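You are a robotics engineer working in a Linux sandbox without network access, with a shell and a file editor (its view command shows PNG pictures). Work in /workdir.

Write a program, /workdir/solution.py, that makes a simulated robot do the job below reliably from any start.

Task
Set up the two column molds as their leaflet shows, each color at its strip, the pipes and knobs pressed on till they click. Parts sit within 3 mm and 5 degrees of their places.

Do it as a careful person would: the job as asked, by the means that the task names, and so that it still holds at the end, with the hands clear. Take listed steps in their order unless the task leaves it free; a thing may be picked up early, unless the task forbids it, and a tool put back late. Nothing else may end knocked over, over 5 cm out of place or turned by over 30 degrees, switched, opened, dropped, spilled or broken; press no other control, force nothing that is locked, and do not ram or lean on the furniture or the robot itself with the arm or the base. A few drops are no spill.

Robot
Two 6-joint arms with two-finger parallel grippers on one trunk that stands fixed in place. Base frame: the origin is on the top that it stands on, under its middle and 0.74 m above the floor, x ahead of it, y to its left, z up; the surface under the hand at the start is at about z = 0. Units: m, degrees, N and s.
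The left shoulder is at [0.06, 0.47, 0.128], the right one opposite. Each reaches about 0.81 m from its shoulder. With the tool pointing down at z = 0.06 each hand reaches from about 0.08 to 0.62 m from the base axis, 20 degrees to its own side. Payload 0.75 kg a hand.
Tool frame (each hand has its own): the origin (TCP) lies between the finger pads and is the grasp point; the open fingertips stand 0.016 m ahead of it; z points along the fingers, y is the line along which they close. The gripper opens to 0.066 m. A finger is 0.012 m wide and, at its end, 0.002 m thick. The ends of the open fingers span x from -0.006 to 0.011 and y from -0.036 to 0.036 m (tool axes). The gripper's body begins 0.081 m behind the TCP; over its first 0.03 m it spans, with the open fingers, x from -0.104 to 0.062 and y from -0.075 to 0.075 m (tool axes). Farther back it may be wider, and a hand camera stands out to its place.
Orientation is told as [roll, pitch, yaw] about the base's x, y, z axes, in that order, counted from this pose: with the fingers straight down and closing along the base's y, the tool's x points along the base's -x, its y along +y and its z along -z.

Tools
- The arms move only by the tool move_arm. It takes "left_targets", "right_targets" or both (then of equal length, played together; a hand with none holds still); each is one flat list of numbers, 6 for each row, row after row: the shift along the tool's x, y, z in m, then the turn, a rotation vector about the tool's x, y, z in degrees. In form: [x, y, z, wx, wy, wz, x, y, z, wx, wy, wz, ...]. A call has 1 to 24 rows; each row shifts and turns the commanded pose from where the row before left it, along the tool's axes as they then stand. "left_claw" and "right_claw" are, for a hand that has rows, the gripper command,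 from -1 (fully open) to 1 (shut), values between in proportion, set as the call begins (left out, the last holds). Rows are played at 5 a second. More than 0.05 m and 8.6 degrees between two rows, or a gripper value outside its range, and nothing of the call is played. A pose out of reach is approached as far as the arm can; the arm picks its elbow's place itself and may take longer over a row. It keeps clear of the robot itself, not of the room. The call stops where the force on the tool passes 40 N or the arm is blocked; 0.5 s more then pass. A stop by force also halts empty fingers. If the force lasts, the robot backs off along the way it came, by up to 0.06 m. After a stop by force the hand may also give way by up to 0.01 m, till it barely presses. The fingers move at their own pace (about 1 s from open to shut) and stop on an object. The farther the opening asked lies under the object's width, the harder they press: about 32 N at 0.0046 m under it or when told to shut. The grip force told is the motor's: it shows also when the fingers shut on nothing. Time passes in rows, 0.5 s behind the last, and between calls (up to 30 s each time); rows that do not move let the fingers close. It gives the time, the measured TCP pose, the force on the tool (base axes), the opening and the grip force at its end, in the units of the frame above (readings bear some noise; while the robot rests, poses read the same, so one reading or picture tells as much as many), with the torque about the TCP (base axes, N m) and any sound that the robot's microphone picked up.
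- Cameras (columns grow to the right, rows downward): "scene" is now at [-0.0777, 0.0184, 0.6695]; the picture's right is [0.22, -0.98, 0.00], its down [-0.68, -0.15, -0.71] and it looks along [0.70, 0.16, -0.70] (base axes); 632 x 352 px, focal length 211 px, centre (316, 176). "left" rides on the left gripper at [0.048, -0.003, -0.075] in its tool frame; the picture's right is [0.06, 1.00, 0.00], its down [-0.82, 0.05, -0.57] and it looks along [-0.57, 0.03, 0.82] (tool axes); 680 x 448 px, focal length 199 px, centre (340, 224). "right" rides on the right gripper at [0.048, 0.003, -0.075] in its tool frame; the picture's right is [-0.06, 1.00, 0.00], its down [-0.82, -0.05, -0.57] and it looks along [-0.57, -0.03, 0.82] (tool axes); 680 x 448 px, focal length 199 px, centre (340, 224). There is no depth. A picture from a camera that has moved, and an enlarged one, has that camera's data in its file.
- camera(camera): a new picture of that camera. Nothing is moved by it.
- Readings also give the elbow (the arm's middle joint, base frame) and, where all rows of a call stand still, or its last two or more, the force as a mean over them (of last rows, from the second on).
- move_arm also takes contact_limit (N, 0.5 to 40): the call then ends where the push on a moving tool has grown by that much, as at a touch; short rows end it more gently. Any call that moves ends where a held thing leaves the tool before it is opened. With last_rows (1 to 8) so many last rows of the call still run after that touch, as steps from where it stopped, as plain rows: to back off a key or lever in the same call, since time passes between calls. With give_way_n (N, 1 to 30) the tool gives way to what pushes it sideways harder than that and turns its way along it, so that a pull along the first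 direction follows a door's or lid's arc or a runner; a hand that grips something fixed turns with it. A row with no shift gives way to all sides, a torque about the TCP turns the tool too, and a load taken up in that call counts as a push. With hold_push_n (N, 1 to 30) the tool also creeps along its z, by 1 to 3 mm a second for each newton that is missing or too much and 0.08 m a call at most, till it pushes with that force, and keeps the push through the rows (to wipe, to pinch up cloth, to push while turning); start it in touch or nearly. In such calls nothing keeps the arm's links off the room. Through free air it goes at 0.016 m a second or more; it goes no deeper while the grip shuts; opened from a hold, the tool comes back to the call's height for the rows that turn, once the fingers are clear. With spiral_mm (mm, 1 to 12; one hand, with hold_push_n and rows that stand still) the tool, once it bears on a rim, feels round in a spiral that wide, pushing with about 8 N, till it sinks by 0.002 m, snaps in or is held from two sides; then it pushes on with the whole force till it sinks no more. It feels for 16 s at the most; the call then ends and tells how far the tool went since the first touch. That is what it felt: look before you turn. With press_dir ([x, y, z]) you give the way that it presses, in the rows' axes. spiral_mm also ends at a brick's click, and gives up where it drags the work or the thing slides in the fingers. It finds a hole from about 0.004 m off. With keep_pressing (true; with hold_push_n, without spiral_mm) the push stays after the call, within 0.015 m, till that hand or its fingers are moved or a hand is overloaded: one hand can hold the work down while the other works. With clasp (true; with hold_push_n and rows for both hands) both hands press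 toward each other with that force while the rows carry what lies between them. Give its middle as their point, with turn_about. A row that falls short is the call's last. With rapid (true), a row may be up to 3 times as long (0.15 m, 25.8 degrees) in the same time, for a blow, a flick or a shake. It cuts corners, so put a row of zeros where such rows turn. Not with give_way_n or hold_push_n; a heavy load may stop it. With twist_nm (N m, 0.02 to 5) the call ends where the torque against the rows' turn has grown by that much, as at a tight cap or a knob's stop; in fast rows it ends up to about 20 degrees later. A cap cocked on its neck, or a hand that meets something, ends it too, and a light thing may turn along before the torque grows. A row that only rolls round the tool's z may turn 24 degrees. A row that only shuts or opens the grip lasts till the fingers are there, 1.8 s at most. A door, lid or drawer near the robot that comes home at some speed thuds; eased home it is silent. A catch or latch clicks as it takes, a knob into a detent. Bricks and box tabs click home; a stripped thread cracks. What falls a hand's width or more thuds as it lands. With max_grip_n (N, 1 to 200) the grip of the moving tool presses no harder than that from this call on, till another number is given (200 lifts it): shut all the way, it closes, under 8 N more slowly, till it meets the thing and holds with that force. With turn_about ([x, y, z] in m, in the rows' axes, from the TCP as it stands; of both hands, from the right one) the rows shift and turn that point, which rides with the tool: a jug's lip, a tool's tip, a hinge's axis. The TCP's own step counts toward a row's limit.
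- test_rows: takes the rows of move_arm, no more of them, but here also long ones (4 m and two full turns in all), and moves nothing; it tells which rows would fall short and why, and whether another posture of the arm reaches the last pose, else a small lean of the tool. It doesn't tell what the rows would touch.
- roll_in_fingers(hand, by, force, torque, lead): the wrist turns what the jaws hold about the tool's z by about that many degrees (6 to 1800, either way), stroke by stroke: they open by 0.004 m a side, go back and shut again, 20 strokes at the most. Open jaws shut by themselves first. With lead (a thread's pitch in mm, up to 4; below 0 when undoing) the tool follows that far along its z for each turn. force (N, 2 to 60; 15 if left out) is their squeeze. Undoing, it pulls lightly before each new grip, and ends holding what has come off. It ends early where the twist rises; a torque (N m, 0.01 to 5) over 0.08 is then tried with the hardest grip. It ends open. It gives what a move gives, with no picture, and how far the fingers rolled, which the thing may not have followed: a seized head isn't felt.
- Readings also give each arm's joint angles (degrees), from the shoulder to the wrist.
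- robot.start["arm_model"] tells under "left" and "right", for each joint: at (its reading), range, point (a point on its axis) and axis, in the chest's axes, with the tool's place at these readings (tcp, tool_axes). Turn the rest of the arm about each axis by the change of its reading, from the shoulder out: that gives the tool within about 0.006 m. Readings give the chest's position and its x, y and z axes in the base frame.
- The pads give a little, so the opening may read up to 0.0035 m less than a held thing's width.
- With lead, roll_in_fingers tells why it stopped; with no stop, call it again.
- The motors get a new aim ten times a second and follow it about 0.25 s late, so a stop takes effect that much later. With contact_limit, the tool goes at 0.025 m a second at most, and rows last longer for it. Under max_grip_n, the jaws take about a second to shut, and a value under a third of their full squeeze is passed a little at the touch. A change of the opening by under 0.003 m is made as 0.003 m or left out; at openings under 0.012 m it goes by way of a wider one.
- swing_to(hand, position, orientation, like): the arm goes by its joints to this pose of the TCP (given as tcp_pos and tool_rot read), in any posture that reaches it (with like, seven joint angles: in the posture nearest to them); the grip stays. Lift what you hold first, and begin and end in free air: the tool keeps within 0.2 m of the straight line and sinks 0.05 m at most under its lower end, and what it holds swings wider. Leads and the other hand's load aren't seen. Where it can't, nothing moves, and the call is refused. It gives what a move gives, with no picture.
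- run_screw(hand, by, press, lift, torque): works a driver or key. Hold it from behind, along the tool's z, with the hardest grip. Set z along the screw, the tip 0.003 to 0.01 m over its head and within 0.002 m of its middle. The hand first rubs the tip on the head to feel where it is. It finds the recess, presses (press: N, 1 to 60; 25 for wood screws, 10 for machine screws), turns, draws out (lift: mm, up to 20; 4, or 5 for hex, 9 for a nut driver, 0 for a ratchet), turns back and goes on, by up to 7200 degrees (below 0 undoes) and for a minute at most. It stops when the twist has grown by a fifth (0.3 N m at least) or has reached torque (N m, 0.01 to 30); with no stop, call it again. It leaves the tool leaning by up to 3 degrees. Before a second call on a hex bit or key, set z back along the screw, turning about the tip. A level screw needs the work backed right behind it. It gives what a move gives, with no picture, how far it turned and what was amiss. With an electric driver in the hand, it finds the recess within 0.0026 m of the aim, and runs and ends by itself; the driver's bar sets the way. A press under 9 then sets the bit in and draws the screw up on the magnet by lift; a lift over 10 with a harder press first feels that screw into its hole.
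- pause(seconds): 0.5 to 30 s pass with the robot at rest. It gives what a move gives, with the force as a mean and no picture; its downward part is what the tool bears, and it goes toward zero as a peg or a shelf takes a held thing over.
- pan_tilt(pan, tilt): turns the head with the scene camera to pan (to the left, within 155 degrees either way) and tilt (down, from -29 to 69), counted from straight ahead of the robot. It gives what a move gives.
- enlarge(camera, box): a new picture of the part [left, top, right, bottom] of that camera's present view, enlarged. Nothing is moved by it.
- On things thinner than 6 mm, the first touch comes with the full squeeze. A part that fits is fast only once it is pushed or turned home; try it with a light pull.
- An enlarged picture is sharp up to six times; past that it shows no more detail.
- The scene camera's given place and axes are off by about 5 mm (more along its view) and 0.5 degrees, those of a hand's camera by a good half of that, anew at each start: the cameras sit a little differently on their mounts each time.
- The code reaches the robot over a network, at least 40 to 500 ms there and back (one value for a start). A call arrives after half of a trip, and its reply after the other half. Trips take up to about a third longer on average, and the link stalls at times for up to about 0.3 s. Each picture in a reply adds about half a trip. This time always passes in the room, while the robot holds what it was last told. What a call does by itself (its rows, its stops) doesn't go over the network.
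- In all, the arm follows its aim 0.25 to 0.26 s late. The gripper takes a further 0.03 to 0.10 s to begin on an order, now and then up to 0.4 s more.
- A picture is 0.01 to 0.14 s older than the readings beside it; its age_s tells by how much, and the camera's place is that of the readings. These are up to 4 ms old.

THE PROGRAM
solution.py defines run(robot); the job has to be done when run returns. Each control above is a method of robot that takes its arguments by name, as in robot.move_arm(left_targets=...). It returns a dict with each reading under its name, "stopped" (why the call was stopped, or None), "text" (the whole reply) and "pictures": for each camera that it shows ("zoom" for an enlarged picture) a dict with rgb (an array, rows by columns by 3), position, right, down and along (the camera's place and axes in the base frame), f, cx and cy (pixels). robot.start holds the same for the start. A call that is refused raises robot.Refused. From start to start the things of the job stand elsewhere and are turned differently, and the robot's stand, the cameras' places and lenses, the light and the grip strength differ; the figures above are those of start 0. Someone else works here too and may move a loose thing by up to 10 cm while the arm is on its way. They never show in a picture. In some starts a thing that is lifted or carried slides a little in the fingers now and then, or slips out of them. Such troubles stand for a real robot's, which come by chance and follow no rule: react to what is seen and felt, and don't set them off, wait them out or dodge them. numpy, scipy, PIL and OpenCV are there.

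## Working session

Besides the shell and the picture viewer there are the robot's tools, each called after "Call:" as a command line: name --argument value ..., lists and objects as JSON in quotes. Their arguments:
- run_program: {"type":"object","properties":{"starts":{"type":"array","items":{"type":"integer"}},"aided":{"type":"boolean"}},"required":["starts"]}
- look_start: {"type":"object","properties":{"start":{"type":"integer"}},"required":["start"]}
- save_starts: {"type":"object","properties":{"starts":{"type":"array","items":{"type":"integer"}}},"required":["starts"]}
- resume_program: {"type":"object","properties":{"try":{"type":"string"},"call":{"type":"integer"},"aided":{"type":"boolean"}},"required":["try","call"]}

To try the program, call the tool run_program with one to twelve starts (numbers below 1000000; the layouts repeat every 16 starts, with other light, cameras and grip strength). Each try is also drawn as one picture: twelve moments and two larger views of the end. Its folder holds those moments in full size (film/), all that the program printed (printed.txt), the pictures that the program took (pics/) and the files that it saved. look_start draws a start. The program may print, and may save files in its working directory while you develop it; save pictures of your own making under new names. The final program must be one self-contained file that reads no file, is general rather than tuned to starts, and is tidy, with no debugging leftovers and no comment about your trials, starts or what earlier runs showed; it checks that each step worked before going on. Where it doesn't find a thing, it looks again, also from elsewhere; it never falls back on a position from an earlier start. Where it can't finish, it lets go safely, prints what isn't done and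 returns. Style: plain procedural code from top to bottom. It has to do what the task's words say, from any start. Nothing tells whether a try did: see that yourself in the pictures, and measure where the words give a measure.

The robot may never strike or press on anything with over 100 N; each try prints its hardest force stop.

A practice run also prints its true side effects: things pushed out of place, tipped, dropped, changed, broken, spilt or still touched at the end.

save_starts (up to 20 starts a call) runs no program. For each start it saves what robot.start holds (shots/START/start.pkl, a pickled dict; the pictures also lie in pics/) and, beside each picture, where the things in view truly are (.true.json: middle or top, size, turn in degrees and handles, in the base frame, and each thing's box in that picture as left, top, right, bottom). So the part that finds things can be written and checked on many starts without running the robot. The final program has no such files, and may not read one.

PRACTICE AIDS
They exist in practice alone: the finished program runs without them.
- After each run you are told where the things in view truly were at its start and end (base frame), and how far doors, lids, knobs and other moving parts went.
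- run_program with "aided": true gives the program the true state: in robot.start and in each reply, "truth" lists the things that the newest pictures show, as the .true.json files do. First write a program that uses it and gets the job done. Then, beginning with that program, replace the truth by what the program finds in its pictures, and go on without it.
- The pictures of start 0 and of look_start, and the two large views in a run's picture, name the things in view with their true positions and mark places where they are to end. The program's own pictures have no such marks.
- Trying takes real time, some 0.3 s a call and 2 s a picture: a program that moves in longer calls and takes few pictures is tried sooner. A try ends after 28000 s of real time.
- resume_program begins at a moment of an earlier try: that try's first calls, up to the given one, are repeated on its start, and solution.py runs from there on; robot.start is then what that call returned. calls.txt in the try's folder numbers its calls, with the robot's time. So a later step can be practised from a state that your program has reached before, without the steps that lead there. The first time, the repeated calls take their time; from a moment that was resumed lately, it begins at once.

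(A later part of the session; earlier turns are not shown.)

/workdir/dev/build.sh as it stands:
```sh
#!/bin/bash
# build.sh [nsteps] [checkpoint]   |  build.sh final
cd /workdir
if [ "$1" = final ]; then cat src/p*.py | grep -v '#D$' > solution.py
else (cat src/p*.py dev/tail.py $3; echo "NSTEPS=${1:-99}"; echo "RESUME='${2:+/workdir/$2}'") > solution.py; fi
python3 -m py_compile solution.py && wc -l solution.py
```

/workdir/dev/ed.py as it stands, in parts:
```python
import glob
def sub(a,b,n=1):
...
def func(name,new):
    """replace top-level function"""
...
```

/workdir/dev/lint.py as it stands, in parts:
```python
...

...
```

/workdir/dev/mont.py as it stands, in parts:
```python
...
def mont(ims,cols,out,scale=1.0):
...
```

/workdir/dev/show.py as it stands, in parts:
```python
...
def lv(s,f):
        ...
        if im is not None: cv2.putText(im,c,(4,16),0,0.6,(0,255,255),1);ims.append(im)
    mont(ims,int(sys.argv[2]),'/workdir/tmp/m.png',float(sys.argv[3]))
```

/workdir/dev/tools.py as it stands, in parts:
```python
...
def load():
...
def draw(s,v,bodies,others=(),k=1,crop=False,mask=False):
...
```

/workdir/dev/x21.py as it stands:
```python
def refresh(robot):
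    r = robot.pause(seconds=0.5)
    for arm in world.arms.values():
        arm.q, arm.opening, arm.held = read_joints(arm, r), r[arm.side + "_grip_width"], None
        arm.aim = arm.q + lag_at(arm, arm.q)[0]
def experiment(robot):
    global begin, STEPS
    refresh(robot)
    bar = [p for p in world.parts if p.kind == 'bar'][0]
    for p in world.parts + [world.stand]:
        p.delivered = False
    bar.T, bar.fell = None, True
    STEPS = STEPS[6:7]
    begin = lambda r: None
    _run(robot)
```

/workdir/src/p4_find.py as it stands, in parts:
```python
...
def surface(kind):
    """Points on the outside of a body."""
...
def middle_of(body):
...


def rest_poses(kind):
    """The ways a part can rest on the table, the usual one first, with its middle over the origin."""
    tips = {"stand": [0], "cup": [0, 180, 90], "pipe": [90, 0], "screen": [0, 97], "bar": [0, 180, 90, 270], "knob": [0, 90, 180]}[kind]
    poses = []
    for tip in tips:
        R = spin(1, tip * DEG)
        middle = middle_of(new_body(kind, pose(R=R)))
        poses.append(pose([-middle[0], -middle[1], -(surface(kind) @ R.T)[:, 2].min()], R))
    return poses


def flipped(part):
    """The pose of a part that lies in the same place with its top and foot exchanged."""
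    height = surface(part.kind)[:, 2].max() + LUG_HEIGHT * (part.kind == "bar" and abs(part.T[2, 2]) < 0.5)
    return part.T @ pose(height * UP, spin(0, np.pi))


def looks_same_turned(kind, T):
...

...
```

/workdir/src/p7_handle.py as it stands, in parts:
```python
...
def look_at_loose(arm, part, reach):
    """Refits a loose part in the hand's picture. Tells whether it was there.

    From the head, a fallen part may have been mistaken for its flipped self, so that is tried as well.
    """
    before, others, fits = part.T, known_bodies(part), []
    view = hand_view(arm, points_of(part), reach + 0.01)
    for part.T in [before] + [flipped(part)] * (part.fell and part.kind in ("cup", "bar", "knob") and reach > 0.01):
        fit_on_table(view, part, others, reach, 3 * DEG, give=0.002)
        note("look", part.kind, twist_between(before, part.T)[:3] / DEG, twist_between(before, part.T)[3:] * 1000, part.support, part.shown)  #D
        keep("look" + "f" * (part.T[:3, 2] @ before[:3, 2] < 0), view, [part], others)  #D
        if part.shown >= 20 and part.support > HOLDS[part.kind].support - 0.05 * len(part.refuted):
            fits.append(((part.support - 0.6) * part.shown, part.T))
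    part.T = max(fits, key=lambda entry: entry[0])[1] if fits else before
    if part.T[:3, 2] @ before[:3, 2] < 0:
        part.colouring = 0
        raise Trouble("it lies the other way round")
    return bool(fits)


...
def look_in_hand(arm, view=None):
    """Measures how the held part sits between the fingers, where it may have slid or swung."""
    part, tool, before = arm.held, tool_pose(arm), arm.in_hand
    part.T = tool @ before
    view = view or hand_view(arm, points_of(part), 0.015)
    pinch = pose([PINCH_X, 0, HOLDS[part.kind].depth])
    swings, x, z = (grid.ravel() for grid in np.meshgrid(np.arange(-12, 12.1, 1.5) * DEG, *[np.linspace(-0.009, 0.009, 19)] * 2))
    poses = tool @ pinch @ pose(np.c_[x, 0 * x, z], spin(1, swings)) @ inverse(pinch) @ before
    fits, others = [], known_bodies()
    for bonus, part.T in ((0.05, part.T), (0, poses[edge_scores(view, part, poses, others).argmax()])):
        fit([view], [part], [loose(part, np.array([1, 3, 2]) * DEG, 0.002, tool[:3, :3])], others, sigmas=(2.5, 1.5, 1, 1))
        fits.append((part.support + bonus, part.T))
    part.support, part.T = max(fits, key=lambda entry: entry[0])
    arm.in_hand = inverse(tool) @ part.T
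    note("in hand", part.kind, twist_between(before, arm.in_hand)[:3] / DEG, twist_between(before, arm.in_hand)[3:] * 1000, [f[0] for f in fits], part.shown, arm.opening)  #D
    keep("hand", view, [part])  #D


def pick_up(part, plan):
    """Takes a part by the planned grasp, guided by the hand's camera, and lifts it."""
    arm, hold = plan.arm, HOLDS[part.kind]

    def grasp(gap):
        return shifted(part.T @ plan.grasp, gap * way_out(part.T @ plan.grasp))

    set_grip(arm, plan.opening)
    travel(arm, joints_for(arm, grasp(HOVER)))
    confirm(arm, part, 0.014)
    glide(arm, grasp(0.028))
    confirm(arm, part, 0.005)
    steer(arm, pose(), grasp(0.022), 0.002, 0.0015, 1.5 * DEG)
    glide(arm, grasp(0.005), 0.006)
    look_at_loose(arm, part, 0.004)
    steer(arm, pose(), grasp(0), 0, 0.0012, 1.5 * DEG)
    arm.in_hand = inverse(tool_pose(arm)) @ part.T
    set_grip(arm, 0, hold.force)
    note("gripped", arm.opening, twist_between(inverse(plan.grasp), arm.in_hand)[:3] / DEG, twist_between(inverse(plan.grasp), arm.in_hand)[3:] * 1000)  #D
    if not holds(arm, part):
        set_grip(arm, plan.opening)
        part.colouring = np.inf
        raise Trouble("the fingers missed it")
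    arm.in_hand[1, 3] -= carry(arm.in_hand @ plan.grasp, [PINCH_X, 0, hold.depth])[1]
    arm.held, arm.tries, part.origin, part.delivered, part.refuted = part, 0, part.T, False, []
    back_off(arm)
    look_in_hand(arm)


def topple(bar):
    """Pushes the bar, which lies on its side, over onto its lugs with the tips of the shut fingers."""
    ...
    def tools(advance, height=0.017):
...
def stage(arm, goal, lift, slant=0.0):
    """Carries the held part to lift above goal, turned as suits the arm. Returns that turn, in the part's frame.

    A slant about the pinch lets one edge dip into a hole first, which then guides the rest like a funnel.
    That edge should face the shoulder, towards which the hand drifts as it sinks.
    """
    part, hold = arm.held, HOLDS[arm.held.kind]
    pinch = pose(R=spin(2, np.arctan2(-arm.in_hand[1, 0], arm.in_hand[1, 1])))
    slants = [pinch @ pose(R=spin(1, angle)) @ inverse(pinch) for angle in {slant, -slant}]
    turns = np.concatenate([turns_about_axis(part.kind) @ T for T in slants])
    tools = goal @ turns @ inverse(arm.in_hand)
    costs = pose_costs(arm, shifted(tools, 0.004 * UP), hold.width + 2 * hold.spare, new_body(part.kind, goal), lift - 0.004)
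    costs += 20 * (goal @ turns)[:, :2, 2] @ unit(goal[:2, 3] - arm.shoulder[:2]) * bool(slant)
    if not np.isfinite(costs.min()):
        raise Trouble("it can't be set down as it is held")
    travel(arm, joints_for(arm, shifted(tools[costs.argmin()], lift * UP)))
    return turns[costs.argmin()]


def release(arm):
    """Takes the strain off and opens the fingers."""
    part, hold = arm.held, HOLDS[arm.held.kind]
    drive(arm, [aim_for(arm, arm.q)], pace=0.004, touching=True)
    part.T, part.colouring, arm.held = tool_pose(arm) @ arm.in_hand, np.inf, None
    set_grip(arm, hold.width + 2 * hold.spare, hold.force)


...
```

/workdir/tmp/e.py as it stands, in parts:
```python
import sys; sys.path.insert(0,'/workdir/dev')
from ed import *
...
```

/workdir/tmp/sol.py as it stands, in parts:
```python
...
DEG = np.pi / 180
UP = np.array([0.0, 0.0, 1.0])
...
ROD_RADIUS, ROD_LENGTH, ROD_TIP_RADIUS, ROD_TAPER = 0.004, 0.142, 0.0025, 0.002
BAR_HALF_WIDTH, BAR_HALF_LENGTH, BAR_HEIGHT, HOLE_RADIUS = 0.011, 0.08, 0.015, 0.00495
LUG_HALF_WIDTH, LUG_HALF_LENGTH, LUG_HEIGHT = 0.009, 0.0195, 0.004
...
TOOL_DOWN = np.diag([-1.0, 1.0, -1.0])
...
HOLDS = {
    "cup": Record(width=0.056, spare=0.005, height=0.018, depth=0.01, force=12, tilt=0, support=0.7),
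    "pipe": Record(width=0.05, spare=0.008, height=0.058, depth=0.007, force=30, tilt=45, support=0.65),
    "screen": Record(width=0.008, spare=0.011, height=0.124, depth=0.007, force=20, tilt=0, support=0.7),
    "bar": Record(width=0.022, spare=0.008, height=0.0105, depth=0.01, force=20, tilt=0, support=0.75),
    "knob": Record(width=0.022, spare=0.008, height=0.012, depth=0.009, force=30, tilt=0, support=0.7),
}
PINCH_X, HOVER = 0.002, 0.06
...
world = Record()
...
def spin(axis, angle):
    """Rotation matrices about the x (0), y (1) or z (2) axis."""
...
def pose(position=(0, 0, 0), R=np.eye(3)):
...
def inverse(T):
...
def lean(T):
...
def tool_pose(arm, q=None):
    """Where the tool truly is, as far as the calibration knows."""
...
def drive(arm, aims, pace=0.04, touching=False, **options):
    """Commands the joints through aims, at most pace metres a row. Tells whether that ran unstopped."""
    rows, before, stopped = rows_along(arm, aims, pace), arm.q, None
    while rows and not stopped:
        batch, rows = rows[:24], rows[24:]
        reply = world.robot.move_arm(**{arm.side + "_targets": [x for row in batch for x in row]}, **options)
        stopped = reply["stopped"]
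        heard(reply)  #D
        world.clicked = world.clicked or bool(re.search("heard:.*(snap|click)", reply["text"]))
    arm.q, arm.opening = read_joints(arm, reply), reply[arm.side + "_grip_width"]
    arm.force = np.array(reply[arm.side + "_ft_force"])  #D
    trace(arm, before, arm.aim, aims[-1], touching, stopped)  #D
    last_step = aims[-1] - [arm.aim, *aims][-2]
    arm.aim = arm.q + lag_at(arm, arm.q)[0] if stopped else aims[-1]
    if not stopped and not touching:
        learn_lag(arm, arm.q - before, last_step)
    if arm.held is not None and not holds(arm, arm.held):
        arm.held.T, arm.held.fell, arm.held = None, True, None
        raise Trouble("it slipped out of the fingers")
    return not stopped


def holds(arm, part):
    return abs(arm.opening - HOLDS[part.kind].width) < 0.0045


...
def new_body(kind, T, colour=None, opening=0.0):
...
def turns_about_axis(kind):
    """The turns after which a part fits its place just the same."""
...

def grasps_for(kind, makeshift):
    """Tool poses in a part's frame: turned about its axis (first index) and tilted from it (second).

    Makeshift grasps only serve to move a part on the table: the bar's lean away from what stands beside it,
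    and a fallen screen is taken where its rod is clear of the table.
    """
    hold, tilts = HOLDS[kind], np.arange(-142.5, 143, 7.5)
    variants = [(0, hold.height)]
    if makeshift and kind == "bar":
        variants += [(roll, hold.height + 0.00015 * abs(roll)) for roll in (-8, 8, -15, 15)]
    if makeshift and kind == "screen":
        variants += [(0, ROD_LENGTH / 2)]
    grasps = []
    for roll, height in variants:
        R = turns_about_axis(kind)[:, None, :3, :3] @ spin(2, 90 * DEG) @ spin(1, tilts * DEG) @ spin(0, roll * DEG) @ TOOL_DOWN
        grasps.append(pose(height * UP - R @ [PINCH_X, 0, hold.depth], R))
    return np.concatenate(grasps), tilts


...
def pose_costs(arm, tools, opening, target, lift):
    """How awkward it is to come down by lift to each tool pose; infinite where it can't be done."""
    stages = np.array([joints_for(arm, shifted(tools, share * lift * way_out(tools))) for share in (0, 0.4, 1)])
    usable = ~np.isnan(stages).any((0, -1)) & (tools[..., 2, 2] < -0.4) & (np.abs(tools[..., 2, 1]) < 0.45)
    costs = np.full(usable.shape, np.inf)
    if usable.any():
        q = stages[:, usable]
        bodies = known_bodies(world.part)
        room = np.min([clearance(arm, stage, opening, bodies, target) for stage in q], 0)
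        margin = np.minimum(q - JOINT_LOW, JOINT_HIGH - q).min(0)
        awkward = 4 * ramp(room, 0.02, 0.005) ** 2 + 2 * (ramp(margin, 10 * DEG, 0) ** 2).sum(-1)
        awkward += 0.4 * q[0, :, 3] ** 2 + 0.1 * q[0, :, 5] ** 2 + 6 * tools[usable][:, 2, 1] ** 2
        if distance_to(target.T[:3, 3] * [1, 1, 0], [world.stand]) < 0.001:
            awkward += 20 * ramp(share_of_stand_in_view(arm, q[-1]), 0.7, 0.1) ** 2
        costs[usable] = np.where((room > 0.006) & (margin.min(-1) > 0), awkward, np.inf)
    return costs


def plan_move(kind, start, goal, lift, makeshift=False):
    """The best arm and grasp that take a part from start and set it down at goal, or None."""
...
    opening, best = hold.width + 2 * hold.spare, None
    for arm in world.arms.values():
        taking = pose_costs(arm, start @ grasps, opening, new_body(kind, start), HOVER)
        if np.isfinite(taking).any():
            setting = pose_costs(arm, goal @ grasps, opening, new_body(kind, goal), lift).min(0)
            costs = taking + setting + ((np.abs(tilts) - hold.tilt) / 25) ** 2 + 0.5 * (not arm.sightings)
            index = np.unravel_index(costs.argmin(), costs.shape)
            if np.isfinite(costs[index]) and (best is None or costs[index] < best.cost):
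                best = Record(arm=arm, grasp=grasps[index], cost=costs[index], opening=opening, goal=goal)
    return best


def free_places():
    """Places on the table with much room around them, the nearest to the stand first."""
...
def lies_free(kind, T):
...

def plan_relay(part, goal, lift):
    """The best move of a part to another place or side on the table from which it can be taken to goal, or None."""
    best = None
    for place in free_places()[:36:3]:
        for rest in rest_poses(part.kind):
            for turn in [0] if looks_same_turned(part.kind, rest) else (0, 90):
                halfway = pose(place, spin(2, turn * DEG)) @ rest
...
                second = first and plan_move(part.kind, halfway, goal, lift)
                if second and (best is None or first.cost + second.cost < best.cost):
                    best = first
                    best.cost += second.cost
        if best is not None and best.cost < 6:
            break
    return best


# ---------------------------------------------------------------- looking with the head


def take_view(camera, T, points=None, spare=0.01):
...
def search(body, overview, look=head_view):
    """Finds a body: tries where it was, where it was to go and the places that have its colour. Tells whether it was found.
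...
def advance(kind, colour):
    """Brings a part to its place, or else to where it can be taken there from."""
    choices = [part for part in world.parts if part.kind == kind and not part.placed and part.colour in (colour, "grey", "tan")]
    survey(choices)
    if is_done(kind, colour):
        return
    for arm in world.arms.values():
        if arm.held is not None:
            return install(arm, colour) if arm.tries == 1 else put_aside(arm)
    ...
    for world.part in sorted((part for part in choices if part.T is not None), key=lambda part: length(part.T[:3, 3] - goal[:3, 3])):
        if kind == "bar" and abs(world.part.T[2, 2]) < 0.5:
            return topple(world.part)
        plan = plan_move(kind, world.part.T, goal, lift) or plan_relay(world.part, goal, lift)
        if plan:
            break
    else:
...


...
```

Call:
resume_program --try "019_start4" --call 307

```text
start 4: the program ran to its end; ended at 419 s after 10 calls; force stops 0; side effects: none; picture: runs/023_start4/film.png
truly, at the start (base frame, m): pipe end cup middle [0.484, 0.176, 0.012], turned 180.0 degrees; pink flower screen middle [0.332, 0.253, 0.071], turned -62.0 degrees; pipe end cup middle [0.268, -0.061, 0.012], turned 151.0 degrees; blue star screen middle [0.375, -0.042, 0.071], turned 117.0 degrees; wooden guide bar middle [0.47, 0.052, 0.008], turned -105.0 degrees; clear mold pipe middle [0.467, 0.288, 0.025], turned 155.0 degrees; pink pull knob middle [0.276, 0.108, 0.01], turned 78.0 degrees; clear mold pipe middle [0.466, -0.182, 0.025], turned -98.0 degrees; blue pull knob middle [0.194, 0.119, 0.01], turned -136.0 degrees; heart block middle [0.375, -0.2, 0.014], turned -93.0 degrees; letter n block middle [0.305, -0.2, 0.014],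 turned -94.0 degrees; column mold stand middle [0.365, 0.1, 0.011], turned -90.0 degrees; letter o block middle [0.375, -0.255, 0.014], turned -87.0 degrees; letter p block middle [0.305, -0.255, 0.014], turned -85.0 degrees; column mold leaflet middle [0.629, 0.1, 0.133], turned -90.0 degrees; red clamp nut middle [0.27, -0.35, 0.007], turned 0.0 degrees
truly, at the end (base frame, m): pipe end cup middle [0.366, 0.145, 0.024], turned -72.0 degrees; pink flower screen middle [0.367, 0.145, 0.089], turned -73.0 degrees; pipe end cup middle [0.366, 0.053, 0.024], turned -179.0 degrees; blue star screen middle [0.365, 0.053, 0.089], turned 116.0 degrees; wooden guide bar middle [0.454, 0.053, 0.011], turned -100.0 degrees; clear mold pipe middle [0.366, 0.053, 0.068], turned 41.0 degrees; pink pull knob middle [0.276, 0.108, 0.01], turned 78.0 degrees; clear mold pipe middle [0.366, 0.145, 0.068], turned -148.0 degrees; blue pull knob middle [0.194, 0.119, 0.01], turned -136.0 degrees; column mold stand middle [0.365, 0.1, 0.011], turned -90.0 degrees; column mold leaflet middle [0.629, 0.1, 0.133], turned -90.0 degrees; heart block middle [0.375, -0.2, 0.014], turned -93.0 degrees; letter n block middle [0.305, -0.2, 0.014], turned -94.0 degrees; letter o block middle [0.375, -0.255, 0.014], turned -87.0 degrees; letter p block middle [0.305, -0.255, 0.014], turned -85.0 degrees; clamp frame middle [0.47, -0.39, 0.005], turned -90.0 degrees
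EXC TypeError("can't multiply sequence by non-int of type 'numpy.bool'")
```

```bash
cd /workdir && cat > /tmp/e8.py <<'E'
import sys; sys.path.insert(0,'/workdir/dev')
from ed import *
sub('''    for part.T in [before] + [flipped(part)] * (part.fell and part.kind in ("cup", "bar", "knob") and reach > 0.01):
''','''    doubtful = part.fell and part.kind in ("cup", "bar", "knob") and reach > 0.01
    for part.T in [before, flipped(part)] if doubtful else [before]:
''')
sub('''"look" + "f" * (part.T[:3, 2] @ before[:3, 2] < 0)''','''"look" + "f" * int(part.T[:3, 2] @ before[:3, 2] < 0)''')
E
python3 /tmp/e8.py; dev/build.sh 99 runs/019_start4/cp_bar_None.pkl dev/x21.py
```

```text
1848 solution.py
```

Call:
resume_program --try "019_start4" --call 307

```text
start 4: the program ran to its end; ended at 600 s after 118 calls; force stops 0; side effects: none; picture: runs/024_start4/film.png
truly, at the start (base frame, m): pipe end cup middle [0.484, 0.176, 0.012], turned 180.0 degrees; pink flower screen middle [0.332, 0.253, 0.071], turned -62.0 degrees; pipe end cup middle [0.268, -0.061, 0.012], turned 151.0 degrees; blue star screen middle [0.375, -0.042, 0.071], turned 117.0 degrees; wooden guide bar middle [0.47, 0.052, 0.008], turned -105.0 degrees; clear mold pipe middle [0.467, 0.288, 0.025], turned 155.0 degrees; pink pull knob middle [0.276, 0.108, 0.01], turned 78.0 degrees; clear mold pipe middle [0.466, -0.182, 0.025], turned -98.0 degrees; blue pull knob middle [0.194, 0.119, 0.01], turned -136.0 degrees; heart block middle [0.375, -0.2, 0.014], turned -93.0 degrees; letter n block middle [0.305, -0.2, 0.014], turned -94.0 degrees; column mold stand middle [0.365, 0.1, 0.011], turned -90.0 degrees; letter o block middle [0.375, -0.255, 0.014], turned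 -87.0 degrees; letter p block middle [0.305, -0.255, 0.014], turned -85.0 degrees; column mold leaflet middle [0.629, 0.1, 0.133], turned -90.0 degrees; red clamp nut middle [0.27, -0.35, 0.007], turned 0.0 degrees
truly, at the end (base frame, m): pipe end cup middle [0.366, 0.145, 0.024], turned -72.0 degrees; pink flower screen middle [0.367, 0.145, 0.089], turned -73.0 degrees; pipe end cup middle [0.366, 0.053, 0.024], turned -179.0 degrees; blue star screen middle [0.365, 0.053, 0.089], turned 116.0 degrees; wooden guide bar middle [0.461, 0.055, 0.011], turned -95.0 degrees; clear mold pipe middle [0.366, 0.053, 0.068], turned 41.0 degrees; pink pull knob middle [0.276, 0.108, 0.01], turned 78.0 degrees; clear mold pipe middle [0.366, 0.145, 0.068], turned -148.0 degrees; blue pull knob middle [0.194, 0.119, 0.01], turned -136.0 degrees; embosser bed middle [0.365, -0.39, 0.022], turned -90.0 degrees; embosser leaflet middle [0.629, -0.39, 0.133], turned -90.0 degrees; clamp frame middle [0.47, -0.39, 0.005], turned -90.0 degrees; red clamp nut middle [0.27, -0.43, 0.007], turned 0.0 degrees; red clamp nut middle [0.27, -0.35, 0.007], turned 0.0 degrees; letter o block middle [0.375, -0.255, 0.014], turned -87.0 degrees; letter p block middle [0.305, -0.255, 0.014], turned -85.0 degrees
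Trouble: it lies the other way round
Trouble: it lies the other way round
Trouble: it lies the other way round
Trouble: it was not where it had been seen
Trouble: it lies the other way round
Not done: bar
```

```bash
cd /workdir; grep -v "travel\|follow" runs/024_start4/log.txt | cut -c1-120 | head -48; cd dev; python3 - <<'E'
from show import *
s=load();ims=[]
for f in sorted(glob.glob('/workdir/runs/024_start4/v/*look*.pkl'))[:8]:
    v,b,o,d=lv(s,f);im=draw(s,v,b,o);cv2.putText(im,f[-14:-4]+' %.2f'%b[0].support,(4,20),0,0.8,(0,255,255),2);ims.append(im)
mont(ims,4,'/workdir/tmp/m.png',0.55)
E
```

```text
286 ==== STEP (bar None) clock 0 real 0
290 search bar tan [0.442 0.050 0.007] 0.001 0.486 0.579 16.38
290 search bar tan [0.433 0.051 0.008] 179.99 0.406 0.595 1.61
290 search bar tan [0.443 0.050 0.011] 90.01 0.614 0.686 46.17
290 search bar tan [0.439 0.051 0.011] 89.99 0.591 0.662 49.65
291 search bar tan [0.446 0.079 0.008] 0.001 0.248 0.439 -28.88
292 search bar tan [0.424 -0.022 0.008] 0.000 0.126 0.268 -54.29
292 topple right 270 20 0 1 3.06
295 look bar [-0.027 -0.160 -0.054] [-4.1 -0.3 -1.7] 0.647 204
295 look bar [0.2 -0.0 180.0] [15.4 0.8 -1.3] 0.88 254
295 TROUBLE it lies the other way round
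296   glide [0.147 0.084 -0.021] [2.5 1.6 1.9]
300 topple right 105 -20 0 -1 2.49
303 look bar [-0.0 -0.1 -2.3] [6.7 6.2 1.1] 0.74 241
303 look bar [-0.2 0.1 -179.6] [-15.5 10.3 -6.4] 0.92 144
303 TROUBLE it lies the other way round
304   glide [0.444 0.001 0.038] [0.9 1.7 2.2]
308 topple right 90 -30 0 1 3.67
311 look bar [0.011 0.011 -0.118] [-2.7 -0.3 -1.9] 0.85 140
311 look bar [0.0 -0.2 179.8] [16.3 -3.8 -1.2] 0.88 146
311 TROUBLE it lies the other way round
312   glide [-0.009 0.104 0.142] [1.2 -0.3 -1.8]
316 topple right 105 -30 0 -1 3.75
319 look bar [-0.101 -0.177 0.194] [2.2 -3.0 8.5] 0.89 304
319 look bar [-0.1 0.2 -179.8] [-17.5 3.6 -1.0] 0.87 201
320   glide [0.124 -0.439 -0.077] [2.8 1.0 4.6]
320   steer [0.36 -0.68 -0.08] [3.1 1.4] 3.45
321   steer [-0.072 0.024 0.395] [0.325 -0.135] -0.578
322   glide [-0.299 -0.091 -0.429] [3.3 -3.0 -1.3]
323   glide [-0.084 0.214 -0.255] [-0.4 0.1 -1.6]
327 lost bar tan 0.290 inf
328 search bar tan [0.457 0.051 0.010] 90.19 0.508 0.536 1.65
329 search bar tan [0.456 0.051 0.007] 0.001 0.441 0.523 -11.02
329 search bar tan [0.458 0.051 0.011] 90.01 0.72 0.75 48.47
329 search bar tan [0.454 0.051 0.011] 89.99 0.577 0.623 19.77
329 search bar tan [0.448 0.051 0.007] 180.00 0.357 0.549 -37.28
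330 search bar tan [0.460 0.072 0.007] 0.003 0.383 0.502 -21.95
330 search bar tan [0.455 0.061 0.011] 89.99 0.469 0.584 -8.07
330 search bar tan [0.459 0.066 0.011] 90.01 0.433 0.532 -14.29
330 search bar tan [0.463 0.063 0.007] 180.00 0.394 0.469 -27.40
331 search bar tan [0.449 -0.018 0.008] 0.000 0.119 0.253 -69.71
331 topple right 270 20 0 1 3.08
334 look bar [-0.031 -0.117 -0.018] [-3.2 0.8 -2.0] 0.93 197
334 look bar [0.1 -0.0 -179.9] [-22.4 0.7 -1.8] 0.76 192
335   glide [0.578 -0.376 0.110] [1.8 2.1 3.5]
335   steer [0.89 -0.67 0.11] [2.3 2.7] 4.47
336   steer [0.484 -0.328 0.220] [0.67 0.56] -0.021
337   glide [-0.193 -0.140 -0.221] [2.2 -3.0 -1.5]
```

View /workdir/tmp/m.png

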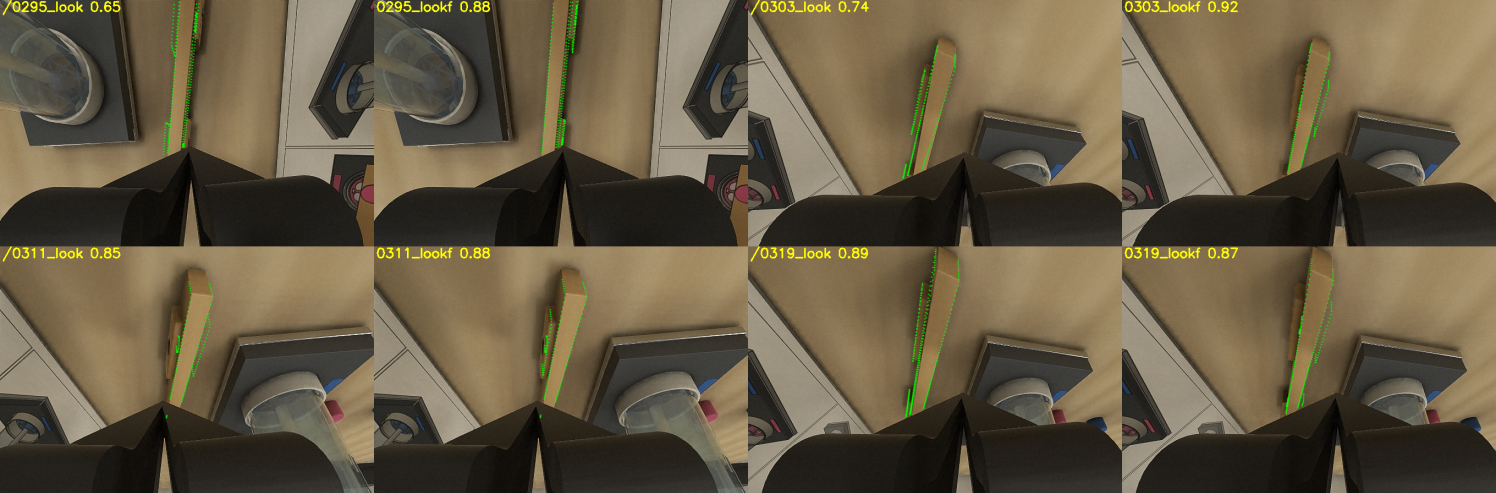

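```bash
cd /workdir && cat > /tmp/e9.py <<'E'
import sys; sys.path.insert(0,'/workdir/dev')
from ed import *
func('topple','')
sub('''        if kind == "bar" and abs(world.part.T[2, 2]) < 0.5:
            return topple(world.part)
''','')
sub('''    "knob": Record(width=0.022,''','''    "bar on edge": Record(width=0.0105, spare=0.005, height=0.006, depth=0.009, force=20, tilt=0, support=0.75),
    "knob": Record(width=0.022,''')
sub('''def holds(arm, part):
    return abs(arm.opening - HOLDS[part.kind].width) < 0.0045''','''def holds(arm):
    return abs(arm.opening - arm.hold.width) < 0.0045''')
sub("not holds(arm, arm.held):","not holds(arm):")
sub("if not holds(arm, part):","if not holds(arm):")
func('grasps_for','''
def grasps_for(kind, hold, makeshift):
    """Tool poses in a part's frame, and their tilts. Those along the first index differ by a turn that doesn't matter.

    Makeshift grasps only serve to move a part on the table: the bar's lean away from what stands beside it,
    and a fallen screen is taken where its rod is clear of the table.
    """
    tilts = np.arange(-142.5, 143, 7.5)
    variants = [(pose(), 0, hold.height)]
    if hold is HOLDS["bar on edge"]:
        edge = pose((BAR_HEIGHT + LUG_HEIGHT) / 2 * UP, spin(1, 90 * DEG))
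        variants = [(edge @ turn, 0, hold.height) for turn in turns_about_axis(kind)]
    elif makeshift and kind == "bar":
        variants += [(pose(), roll, hold.height + 0.00015 * abs(roll)) for roll in (-8, 8, -15, 15)]
    elif makeshift and kind == "screen":
        variants += [(pose(), 0, ROD_LENGTH / 2)]
    grasps = []
    for frame, roll, height in variants:
        R = spin(2, 90 * DEG) @ spin(1, tilts * DEG) @ spin(0, roll * DEG) @ TOOL_DOWN
        grasps.append(frame @ pose(height * UP - R @ [PINCH_X, 0, hold.depth], R))
    return turns_about_axis(kind)[:, None] @ np.concatenate(grasps), np.tile(tilts, len(variants))
''')
sub('''    hold, (grasps, tilts) = HOLDS[kind], grasps_for(kind, makeshift)
    opening, best =''','''    hold = HOLDS["bar on edge" if is_on_edge(kind, start) else kind]
    grasps, tilts = grasps_for(kind, hold, makeshift)
    opening, best =''')
sub("best = Record(arm=arm, grasp=grasps[index], cost=costs[index], opening=opening, goal=goal)","best = Record(arm=arm, hold=hold, grasp=grasps[index], cost=costs[index], opening=opening, goal=goal)")
sub("(np.abs(tools[..., 2, 1]) < 0.45)","(np.abs(tools[..., 2, 1]) < 0.7)")
func('rest_poses','''
def tipped(kind, degrees):
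    """The pose of a part on the table that is tipped this far, with its middle over the origin."""
    R = spin(1, degrees * DEG)
    middle = middle_of(new_body(kind, pose(R=R)))
    return pose([-middle[0], -middle[1], -(surface(kind) @ R.T)[:, 2].min()], R)


def rest_poses(kind):
    """The ways a part can rest on the table, the usual one first."""
    tips = {"stand": [0], "cup": [0, 180, 90], "pipe": [90, 0], "screen": [0, 97], "bar": [0, 180, 90, 270], "knob": [0, 90, 180]}
    return [tipped(kind, degrees) for degrees in tips[kind]]


def is_on_edge(kind, T):
    return kind == "bar" and abs(T[2, 0]) > 0.8
''')
sub('''LUG_HEIGHT * (part.kind == "bar" and abs(part.T[2, 2]) < 0.5)''','''LUG_HEIGHT * is_on_edge(part.kind, part.T)''')
func('plan_relay','''
def plan_relay(part, goal, lift):
    """The best move of a part to another place or side on the table from which it can be taken to goal, or None.

    A bar that lies on its edge is set down leaning so far that it drops onto its lugs.
    """
    best, on_edge = None, is_on_edge(part.kind, part.T)
    for place in free_places()[:36:3]:
        for rest in [tipped("bar", 50), tipped("bar", -50)] if on_edge else rest_poses(part.kind):
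            for turn in [0] if looks_same_turned(part.kind, rest) else (0, 90):
                halfway = pose(place, spin(2, turn * DEG)) @ rest
                first = lies_free(part.kind, halfway) and plan_move(part.kind, part.T, halfway, HOVER, makeshift=True)
                second = first and plan_move(part.kind, pose(place, spin(2, turn * DEG)) if on_edge else halfway, goal, lift)
                if second and (best is None or first.cost + second.cost < best.cost):
                    best = first
                    best.cost += second.cost
        if best is not None and best.cost < 6:
            break
    return best
''')
sub("pinch = pose([PINCH_X, 0, HOLDS[part.kind].depth])","pinch = pose([PINCH_X, 0, arm.hold.depth])")
sub("    arm, hold = plan.arm, HOLDS[part.kind]\n","    arm, hold = plan.arm, plan.hold\n")
sub("    arm.in_hand = inverse(tool_pose(arm)) @ part.T\n","    arm.hold, arm.in_hand = hold, inverse(tool_pose(arm)) @ part.T\n")
sub("part, hold = arm.held, HOLDS[arm.held.kind]","part, hold = arm.held, arm.hold",0)
sub('''    release(arm)
    part.T = goal
''','''    release(arm)
    part.T, part.fell = goal, part.fell and lean(goal) > 60 * DEG
''')
E
python3 /tmp/e9.py; python3 dev/lint.py; dev/build.sh 99 runs/019_start4/cp_bar_None.pkl dev/x21.py
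```

```text
unused: ['_copy']
long: [1777, 1790, 1792, 1796]
1832 solution.py
```

Call:
resume_program --try "019_start4" --call 307

```text
start 4: the program ran to its end; ended at 447 s after 61 calls; force stops 0; side effects: none; picture: runs/025_start4/film.png
truly, at the start (base frame, m): pipe end cup middle [0.484, 0.176, 0.012], turned 180.0 degrees; pink flower screen middle [0.332, 0.253, 0.071], turned -62.0 degrees; pipe end cup middle [0.268, -0.061, 0.012], turned 151.0 degrees; blue star screen middle [0.375, -0.042, 0.071], turned 117.0 degrees; wooden guide bar middle [0.47, 0.052, 0.008], turned -105.0 degrees; clear mold pipe middle [0.467, 0.288, 0.025], turned 155.0 degrees; pink pull knob middle [0.276, 0.108, 0.01], turned 78.0 degrees; clear mold pipe middle [0.466, -0.182, 0.025], turned -98.0 degrees; blue pull knob middle [0.194, 0.119, 0.01], turned -136.0 degrees; heart block middle [0.375, -0.2, 0.014], turned -93.0 degrees; letter n block middle [0.305, -0.2, 0.014], turned -94.0 degrees; column mold stand middle [0.365, 0.1, 0.011], turned -90.0 degrees; letter o block middle [0.375, -0.255, 0.014], turned -87.0 degrees; letter p block middle [0.305, -0.255, 0.014], turned -85.0 degrees; column mold leaflet middle [0.629, 0.1, 0.133], turned -90.0 degrees; red clamp nut middle [0.27, -0.35, 0.007], turned 0.0 degrees
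truly, at the end (base frame, m): pipe end cup middle [0.366, 0.145, 0.024], turned -72.0 degrees; pink flower screen middle [0.367, 0.145, 0.089], turned -73.0 degrees; pipe end cup middle [0.366, 0.053, 0.024], turned -179.0 degrees; blue star screen middle [0.365, 0.053, 0.089], turned 116.0 degrees; wooden guide bar middle [0.454, 0.053, 0.011], turned -100.0 degrees; clear mold pipe middle [0.366, 0.053, 0.068], turned 41.0 degrees; pink pull knob middle [0.276, 0.108, 0.01], turned 78.0 degrees; clear mold pipe middle [0.366, 0.145, 0.068], turned -148.0 degrees; blue pull knob middle [0.194, 0.119, 0.01], turned -136.0 degrees; embosser bed middle [0.365, -0.39, 0.022], turned -90.0 degrees; red clamp nut middle [0.27, -0.43, 0.007], turned 0.0 degrees; clamp frame middle [0.47, -0.39, 0.005], turned -90.0 degrees; embosser leaflet middle [0.629, -0.39, 0.133], turned -90.0 degrees; red clamp nut middle [0.27, -0.35, 0.007], turned 0.0 degrees; letter o block middle [0.375, -0.255, 0.014], turned -87.0 degrees; letter p block middle [0.305, -0.255, 0.014], turned -85.0 degrees
Trouble: it can't be reached
Trouble: it can't be reached
Trouble: it can't be reached
Trouble: it can't be reached
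Trouble: it can't be reached
Trouble: it can't be reached
Trouble: it can't be reached
Trouble: it can't be reached
Trouble: it can't be reached
Trouble: it can't be reached
Not done: bar
```

```bash
cd /workdir/dev; cat > t13.py <<'E'
from tools import *
import time
s=load();s.note=print
d,_,_=pickle.load(open('/workdir/runs/019_start4/cp_bar_None.pkl','rb'));vars(s.world).update(d)
b=pickle.load(open(sorted(glob.glob('/workdir/runs/025_start4/v/*search.pkl'))[0],'rb'))['bodies'][0]
bar=[p for p in s.world.parts if p.kind=='bar'][0];bar.T=b['T'];s.world.part=bar
for a in s.world.arms.values(): a.held=None
hold=s.HOLDS['bar on edge'];g,t=s.grasps_for('bar',hold,True);op=hold.width+2*hold.spare
for a in s.world.arms.values():
    for dy in (0,-0.02,0.02,-0.046,0.046,-0.072,0.072):
        c=s.pose_costs(a,bar.T@s.pose([0,dy,0])@g,op,bar,s.HOVER);print(a.side,dy,'take',np.isfinite(c).sum(),c.min(),t[np.isfinite(c).any(0)])
    n=[]
    for place in s.free_places()[:36:3]:
        for r in (50,-50):
            for turn in (0,90):
                h=s.pose(place,s.spin(2,turn*s.DEG))@s.tipped('bar',r)
                n.append(np.isfinite(s.pose_costs(a,h@g,op,s.new_body('bar',h),s.HOVER)).sum()*s.lies_free('bar',h))
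    print(np.array(n))
E
python3 t13.py
```

```text
right 0 take 0 inf []
right -0.02 take 0 inf []
right 0.02 take 4 1.1868030395165996 [ 37.5  45.  -52.5 -45. ]
right -0.046 take 0 inf []
right 0.046 take 8 0.2645052759566292 [ 22.5  30.   37.5  45.  -52.5 -45.  -37.5 -30. ]
right -0.072 take 0 inf []
right 0.072 take 11 0.08318399404752873 [  7.5  15.   22.5  30.   37.5 -52.5 -45.  -37.5 -30.  -22.5 -15. ]
[0 0 2 0 4 0 4 0 0 9 0 0 0 0 0 0 0 0 0 0 2 5 9 4 0 0 0 0 0 0 0 0 0 0 0 0 0 0 0 0 0 0 0 0 0 0 0 0]
left 0 take 0 inf []
left -0.02 take 0 inf []
left 0.02 take 0 inf []
left -0.046 take 0 inf []
left 0.046 take 0 inf []
left -0.072 take 0 inf []
left 0.072 take 0 inf []
[ 1  0  0  0  5  0  0  0 15 11  8 13 15  9 11 15  0  0  0  0  0  0  0  9  0  0  0  0 13  4 11 15  2  0  0  0  0  0  0 16 11 10 14 15  1  0  0  0]
```

```bash
cd /workdir && cat > /tmp/e10.py <<'E'
import sys; sys.path.insert(0,'/workdir/dev')
from ed import *
func('grasps_for','''
def grasps_for(kind, hold, makeshift):
    """Tool poses in a part's frame, and their costs. Those along the first index differ by a turn that doesn't matter.

    Makeshift grasps only serve to move a part on the table. The bar is then also taken off its middle, or with the
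    hand leaning away from what stands beside it, and a fallen screen where its rod is clear of the table.
    """
    tilts = np.arange(-142.5, 143, 7.5)
    variants = [(pose(), 0, 0)]
    if hold is HOLDS["bar on edge"]:
        variants = [(pose([0, y, (BAR_HEIGHT + LUG_HEIGHT) / 2], spin(1, 90 * DEG)) @ turn, 0, 20 * abs(y))
                    for y in (0, -0.019, 0.019, -0.072, 0.072) for turn in turns_about_axis(kind)]
    elif makeshift and kind == "bar":
        variants += [(pose([0, y, 0]), 0, 20 * abs(y)) for y in (-0.03, 0.03, -0.06, 0.06)]
        variants += [(pose(0.00015 * abs(roll) * UP), roll, abs(roll) / 8) for roll in (-8, 8, -15, 15)]
    elif makeshift and kind == "screen":
        variants += [(pose((ROD_LENGTH / 2 - hold.height) * UP), 0, 0)]
    grasps, costs = [], []
    for frame, roll, cost in variants:
        R = spin(2, 90 * DEG) @ spin(1, tilts * DEG) @ spin(0, roll * DEG) @ TOOL_DOWN
        grasps.append(frame @ pose(hold.height * UP - R @ [PINCH_X, 0, hold.depth], R))
        costs.append(cost + ((np.abs(tilts) - hold.tilt) / 25) ** 2)
    return turns_about_axis(kind)[:, None] @ np.concatenate(grasps), np.concatenate(costs)
''')
sub("    grasps, tilts = grasps_for(kind, hold, makeshift)","    grasps, grasp_costs = grasps_for(kind, hold, makeshift)")
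sub('''        if np.isfinite(taking).any():
            setting = pose_costs(arm, goal @ grasps, opening, new_body(kind, goal), lift).min(0)
            costs = taking + setting + ((np.abs(tilts) - hold.tilt) / 25) ** 2 + 0.5 * (not arm.sightings)
''','''        if np.isfinite(taking).any():
            setting = pose_costs(arm, goal @ grasps, opening, new_body(kind, goal), lift).min(0)
            costs = taking + setting + grasp_costs + 0.5 * (not arm.sightings)
''')
E
python3 /tmp/e10.py; python3 dev/lint.py; dev/build.sh 99 runs/019_start4/cp_bar_None.pkl dev/x21.py
```

```text
unused: ['_copy']
long: [1761, 1774, 1776, 1780]
1834 solution.py
```

Call:
resume_program --try "019_start4" --call 307

```text
start 4: the program ran to its end; ended at 593 s after 130 calls; force stops 0; side effects: none; picture: runs/026_start4/film.png
truly, at the start (base frame, m): pipe end cup middle [0.484, 0.176, 0.012], turned 180.0 degrees; pink flower screen middle [0.332, 0.253, 0.071], turned -62.0 degrees; pipe end cup middle [0.268, -0.061, 0.012], turned 151.0 degrees; blue star screen middle [0.375, -0.042, 0.071], turned 117.0 degrees; wooden guide bar middle [0.47, 0.052, 0.008], turned -105.0 degrees; clear mold pipe middle [0.467, 0.288, 0.025], turned 155.0 degrees; pink pull knob middle [0.276, 0.108, 0.01], turned 78.0 degrees; clear mold pipe middle [0.466, -0.182, 0.025], turned -98.0 degrees; blue pull knob middle [0.194, 0.119, 0.01], turned -136.0 degrees; heart block middle [0.375, -0.2, 0.014], turned -93.0 degrees; letter n block middle [0.305, -0.2, 0.014], turned -94.0 degrees; column mold stand middle [0.365, 0.1, 0.011], turned -90.0 degrees; letter o block middle [0.375, -0.255, 0.014], turned -87.0 degrees; letter p block middle [0.305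, -0.255, 0.014], turned -85.0 degrees; column mold leaflet middle [0.629, 0.1, 0.133], turned -90.0 degrees; red clamp nut middle [0.27, -0.35, 0.007], turned 0.0 degrees
truly, at the end (base frame, m): pipe end cup middle [0.366, 0.145, 0.024], turned -72.0 degrees; pink flower screen middle [0.367, 0.145, 0.089], turned -73.0 degrees; pipe end cup middle [0.366, 0.053, 0.024], turned -179.0 degrees; blue star screen middle [0.365, 0.053, 0.089], turned 116.0 degrees; wooden guide bar middle [0.319, -0.469, 0.031], turned 177.0 degrees; clear mold pipe middle [0.366, 0.053, 0.068], turned 41.0 degrees; pink pull knob middle [0.276, 0.108, 0.01], turned 78.0 degrees; clear mold pipe middle [0.366, 0.145, 0.068], turned -148.0 degrees; blue pull knob middle [0.194, 0.119, 0.01], turned -136.0 degrees; embosser bed middle [0.365, -0.39, 0.022], turned -90.0 degrees; embosser leaflet middle [0.629, -0.39, 0.133], turned -90.0 degrees; clamp frame middle [0.47, -0.39, 0.005], turned -90.0 degrees; red clamp nut middle [0.27, -0.43, 0.007], turned 0.0 degrees; red clamp nut middle [0.27, -0.35, 0.007], turned 0.0 degrees; letter o block middle [0.375, -0.255, 0.014], turned -87.0 degrees; letter p block middle [0.305, -0.255, 0.014], turned -85.0 degrees
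Trouble: it lies the other way round
Trouble: it slipped out of the fingers
Trouble: the fingers missed it
Trouble: it was not where it had been seen
Trouble: it can't be set down as it is held
Trouble: it can't be set down as it is held
Trouble: it can't be set down as it is held
Trouble: it can't be set down as it is held
Trouble: it can't be set down as it is held
Trouble: it can't be set down as it is held
Not done: bar
```

```bash
cd /workdir; grep -v "follow\|search\|steer" runs/026_start4/log.txt | cut -c1-130 | head -52; cd dev; python3 - <<'E'
from show import *
s=load();ims=[]
fs=sorted(glob.glob('/workdir/runs/026_start4/v/*look.pkl')+glob.glob('/workdir/runs/026_start4/v/*hand.pkl'))
for f in fs[1:13]:
    v,b,o,d=lv(s,f);im=draw(s,v,b,o);cv2.putText(im,f[-13:-4]+' %.2f'%b[0].support,(4,20),0,0.8,(0,255,255),2);ims.append(im)
mont(ims,4,'/workdir/tmp/m.png',0.5)
E
```

```text
286 ==== STEP (bar None) clock 0 real 0
292 plan bar None right -86.57 5.65 False
294   travel 1 [-0.017 -0.183 -0.181] [4.3 0.5 -0.2]
295 look bar [-0.043 -0.035 0.426] [-0.0 11.7 -4.6] 0.83 243
295 look bar [0.1 -0.0 -179.7] [18.0 4.1 -2.2] 0.85 355
295 TROUBLE it lies the other way round
296   glide [0.297 0.027 0.046] [2.0 1.4 0.6]
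297   travel 1 [0.358 -0.051 -0.223] [2.0 1.4 -0.2]
300 plan bar None right 22.50 5.52 False
302   travel 1 [-0.389 0.328 -0.298] [2.6 -1.9 -1.4]
303 look bar [0.002 -0.132 0.131] [-0.021 -0.372 -0.085] 0.84 357
303 look bar [0.2 -0.0 -179.8] [-18.1 6.7 -7.4] 0.89 227
304   glide [0.270 -0.324 -0.210] [3.2 1.3 3.0]
305 look bar [0.028 -0.099 -0.126] [0.0 -0.6 -4.5] 0.88 266
307   glide [0.213 -0.106 -0.188] [1.5 0.7 1.1]
308 look bar [0.036 -0.007 0.054] [0.1 3.6 2.5] 0.92 227
310 gripped 0.014 [-0.312 0.338 -0.253] [-0.4 -0.1 1.4]
311 STOPPED stopped in row 8 (right hand): the held thing left the tool; the commanded pose is now the measured one
311 TROUBLE it slipped out of the fingers
312   glide [0.200 0.122 0.036] [-1.0 0.5 1.0]
313   travel 1 [0.387 -0.089 -0.166] [-0.83 0.17 -0.03]
319 plan bar None right 22.50 5.53 False
321   travel 1 [0.080 -0.450 0.137] [-0.2 -1.0 2.8]
322 look bar [0.006 0.021 0.252] [-0.5 8.6 -1.5] 0.78 303
322 look bar [-0.0 -0.0 178.0] [-18.3 5.7 1.0] 0.582 311
323   glide [0.24 -0.73 0.04] [1.1 1.0 3.3]
324 look bar [0.046 0.018 0.043] [-0.6 -1.5 -4.2] 0.88 250
326   glide [0.177 -0.330 0.152] [0.2 0.9 1.6]
327 look bar [0.030 -0.045 0.065] [-0.21 -0.24 0.85] 0.88 212
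329 gripped 0.009 [0.057 -0.137 0.055] [0.1 1.0 -0.0]
330   glide [-0.039 0.336 -0.049] [-0.7 -1.1 -0.4]
331 in hand bar [-0.5 3.6 1.4] [-1.5 -1.8 -1.1] (0.83 0.80) 207 0.009
332   travel 3 [0.025 -0.295 0.035] [0.07 0.03 0.83]
333 in hand bar [-0.2 7.6 -0.1] [4.9 -0.0 10.0] (0.74 0.82) 164 0.009
334   glide [0.308 -0.102 -0.128] [0.09 0.63 0.83]
338   glide [-0.081 -0.099 0.432] [-1.4 -0.5 0.6]
339   travel 1 [0.402 0.339 -0.106] [-0.0 0.3 -3.0]
342 lost bar tan 0.87 inf
343 plan bar None left 0.00 0.252 True
345   travel 2 [-1.8 0.0 0.0] [-3.2 -1.9 13.0]
346 look bar [-0.026 0.012 -0.054] [3.8 -2.7 -7.5] 0.79 204
347   glide [-1.0 0.3 0.0] [-2.9 -0.5 7.2]
348 look bar [0.048 -0.003 -0.019] [-0.4 -4.0 0.7] 0.80 234
351   glide [-0.81 0.12 0.11] [-1.1 -0.1 2.4]
352 look bar [0.182 -0.020 -0.030] [-0.2 -2.1 2.4] 0.81 243
358 gripped 0.009 [0.209 -0.330 0.270] [-0.2 -2.3 0.1]
359 TROUBLE the fingers missed it
360   glide [-1.2 -0.2 0.0] [1.6 -1.3 11.0]
361   travel 2 [0.528 0.002 0.408] [4.3 4.3 2.7]
364 lost bar tan 0.72 inf
367 plan bar None right -49.07 5.27 False
369   travel 1 [-0.233 -0.406 0.195] [1.0 0.5 0.1]
```

View /workdir/tmp/m.png

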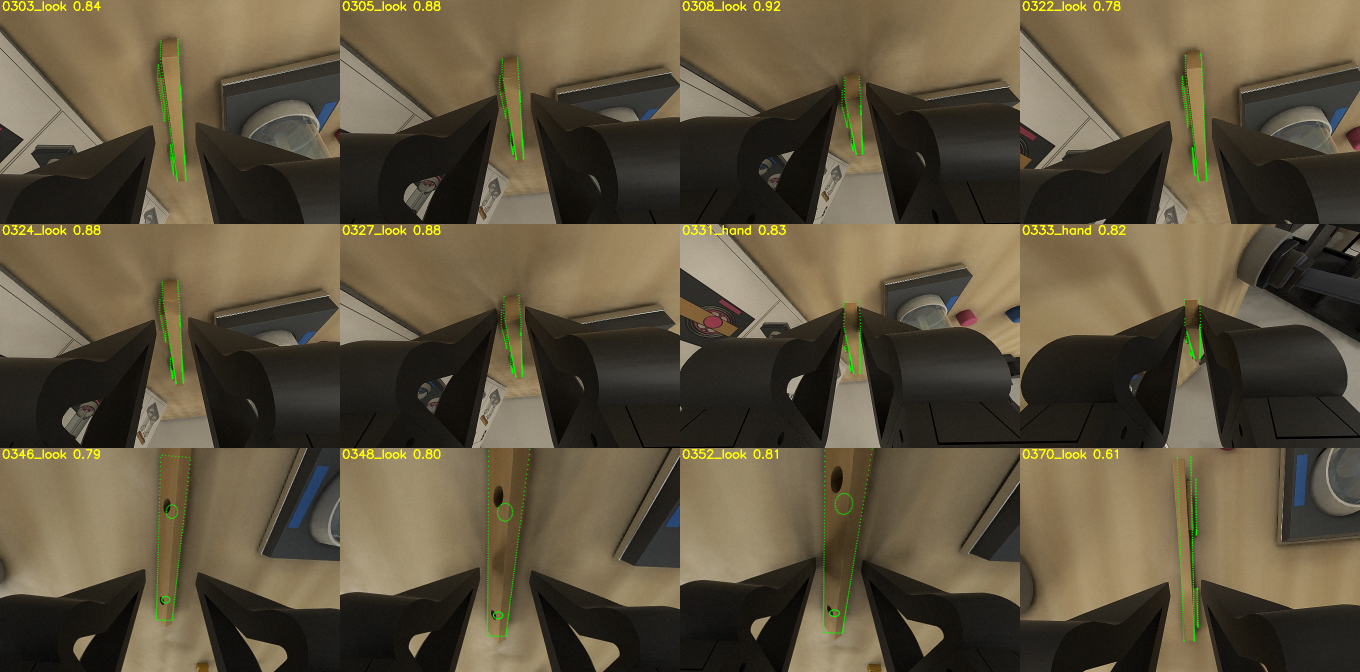

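```bash
cd /workdir; grep -v "follow\|search\|steer" runs/026_start4/log.txt | cut -c1-130 | sed -n '53,80p'
```

```text
370 look bar [-0.0 -0.1 -2.2] [-1.7 7.2 0.3] 0.606 353
370 TROUBLE it was not where it had been seen
371   glide [-0.479 -0.348 -0.415] [1.0 -1.7 -2.1]
372   travel 1 [0.482 0.206 0.338] [0.4 1.5 -1.6]
378 plan bar None right -71.57 4.77 False
381   travel 2 [-0.002 -0.059 0.209] [1.1 -0.8 1.3]
382 look bar [-0.030 -0.009 0.100] [2.0 7.2 -4.8] 0.87 165
383   glide [0.177 -0.287 0.095] [1.1 0.7 0.7]
384 look bar [-0.047 0.032 0.080] [-0.2 -1.2 -5.7] 0.92 133
386   glide [0.232 -0.229 0.204] [0.15 0.78 0.79]
387 look bar [0.013 -0.004 0.139] [0.4 4.7 1.9] 0.86 139
390 gripped 0.009 [-0.21 0.86 0.10] [0.4 -0.4 -1.6]
391   glide [0.025 -0.066 0.061] [-0.05 -0.34 0.62]
392 in hand bar [0.1 5.2 0.6] [-3.2 0.3 -16.8] (0.383 0.464) 151 0.009
392 TROUBLE it can't be set down as it is held
393   glide [0.111 0.023 -0.218] [0.6 0.5 1.3]
395   travel 1 [0.587 -0.002 0.388] [-1.4 0.7 -2.0]
398 TROUBLE it can't be set down as it is held
401 TROUBLE it can't be set down as it is held
404 TROUBLE it can't be set down as it is held
407 TROUBLE it can't be set down as it is held
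407 TROUBLE it can't be set down as it is held
411   glide [0.71 0.55 -0.13] [-5.8 2.4 -4.5]
414   glide [0.417 0.560 0.071] [-3.3 1.6 -2.8]
415   travel 1 [0.464 0.254 -0.238] [-0.5 0.3 -1.9]
```

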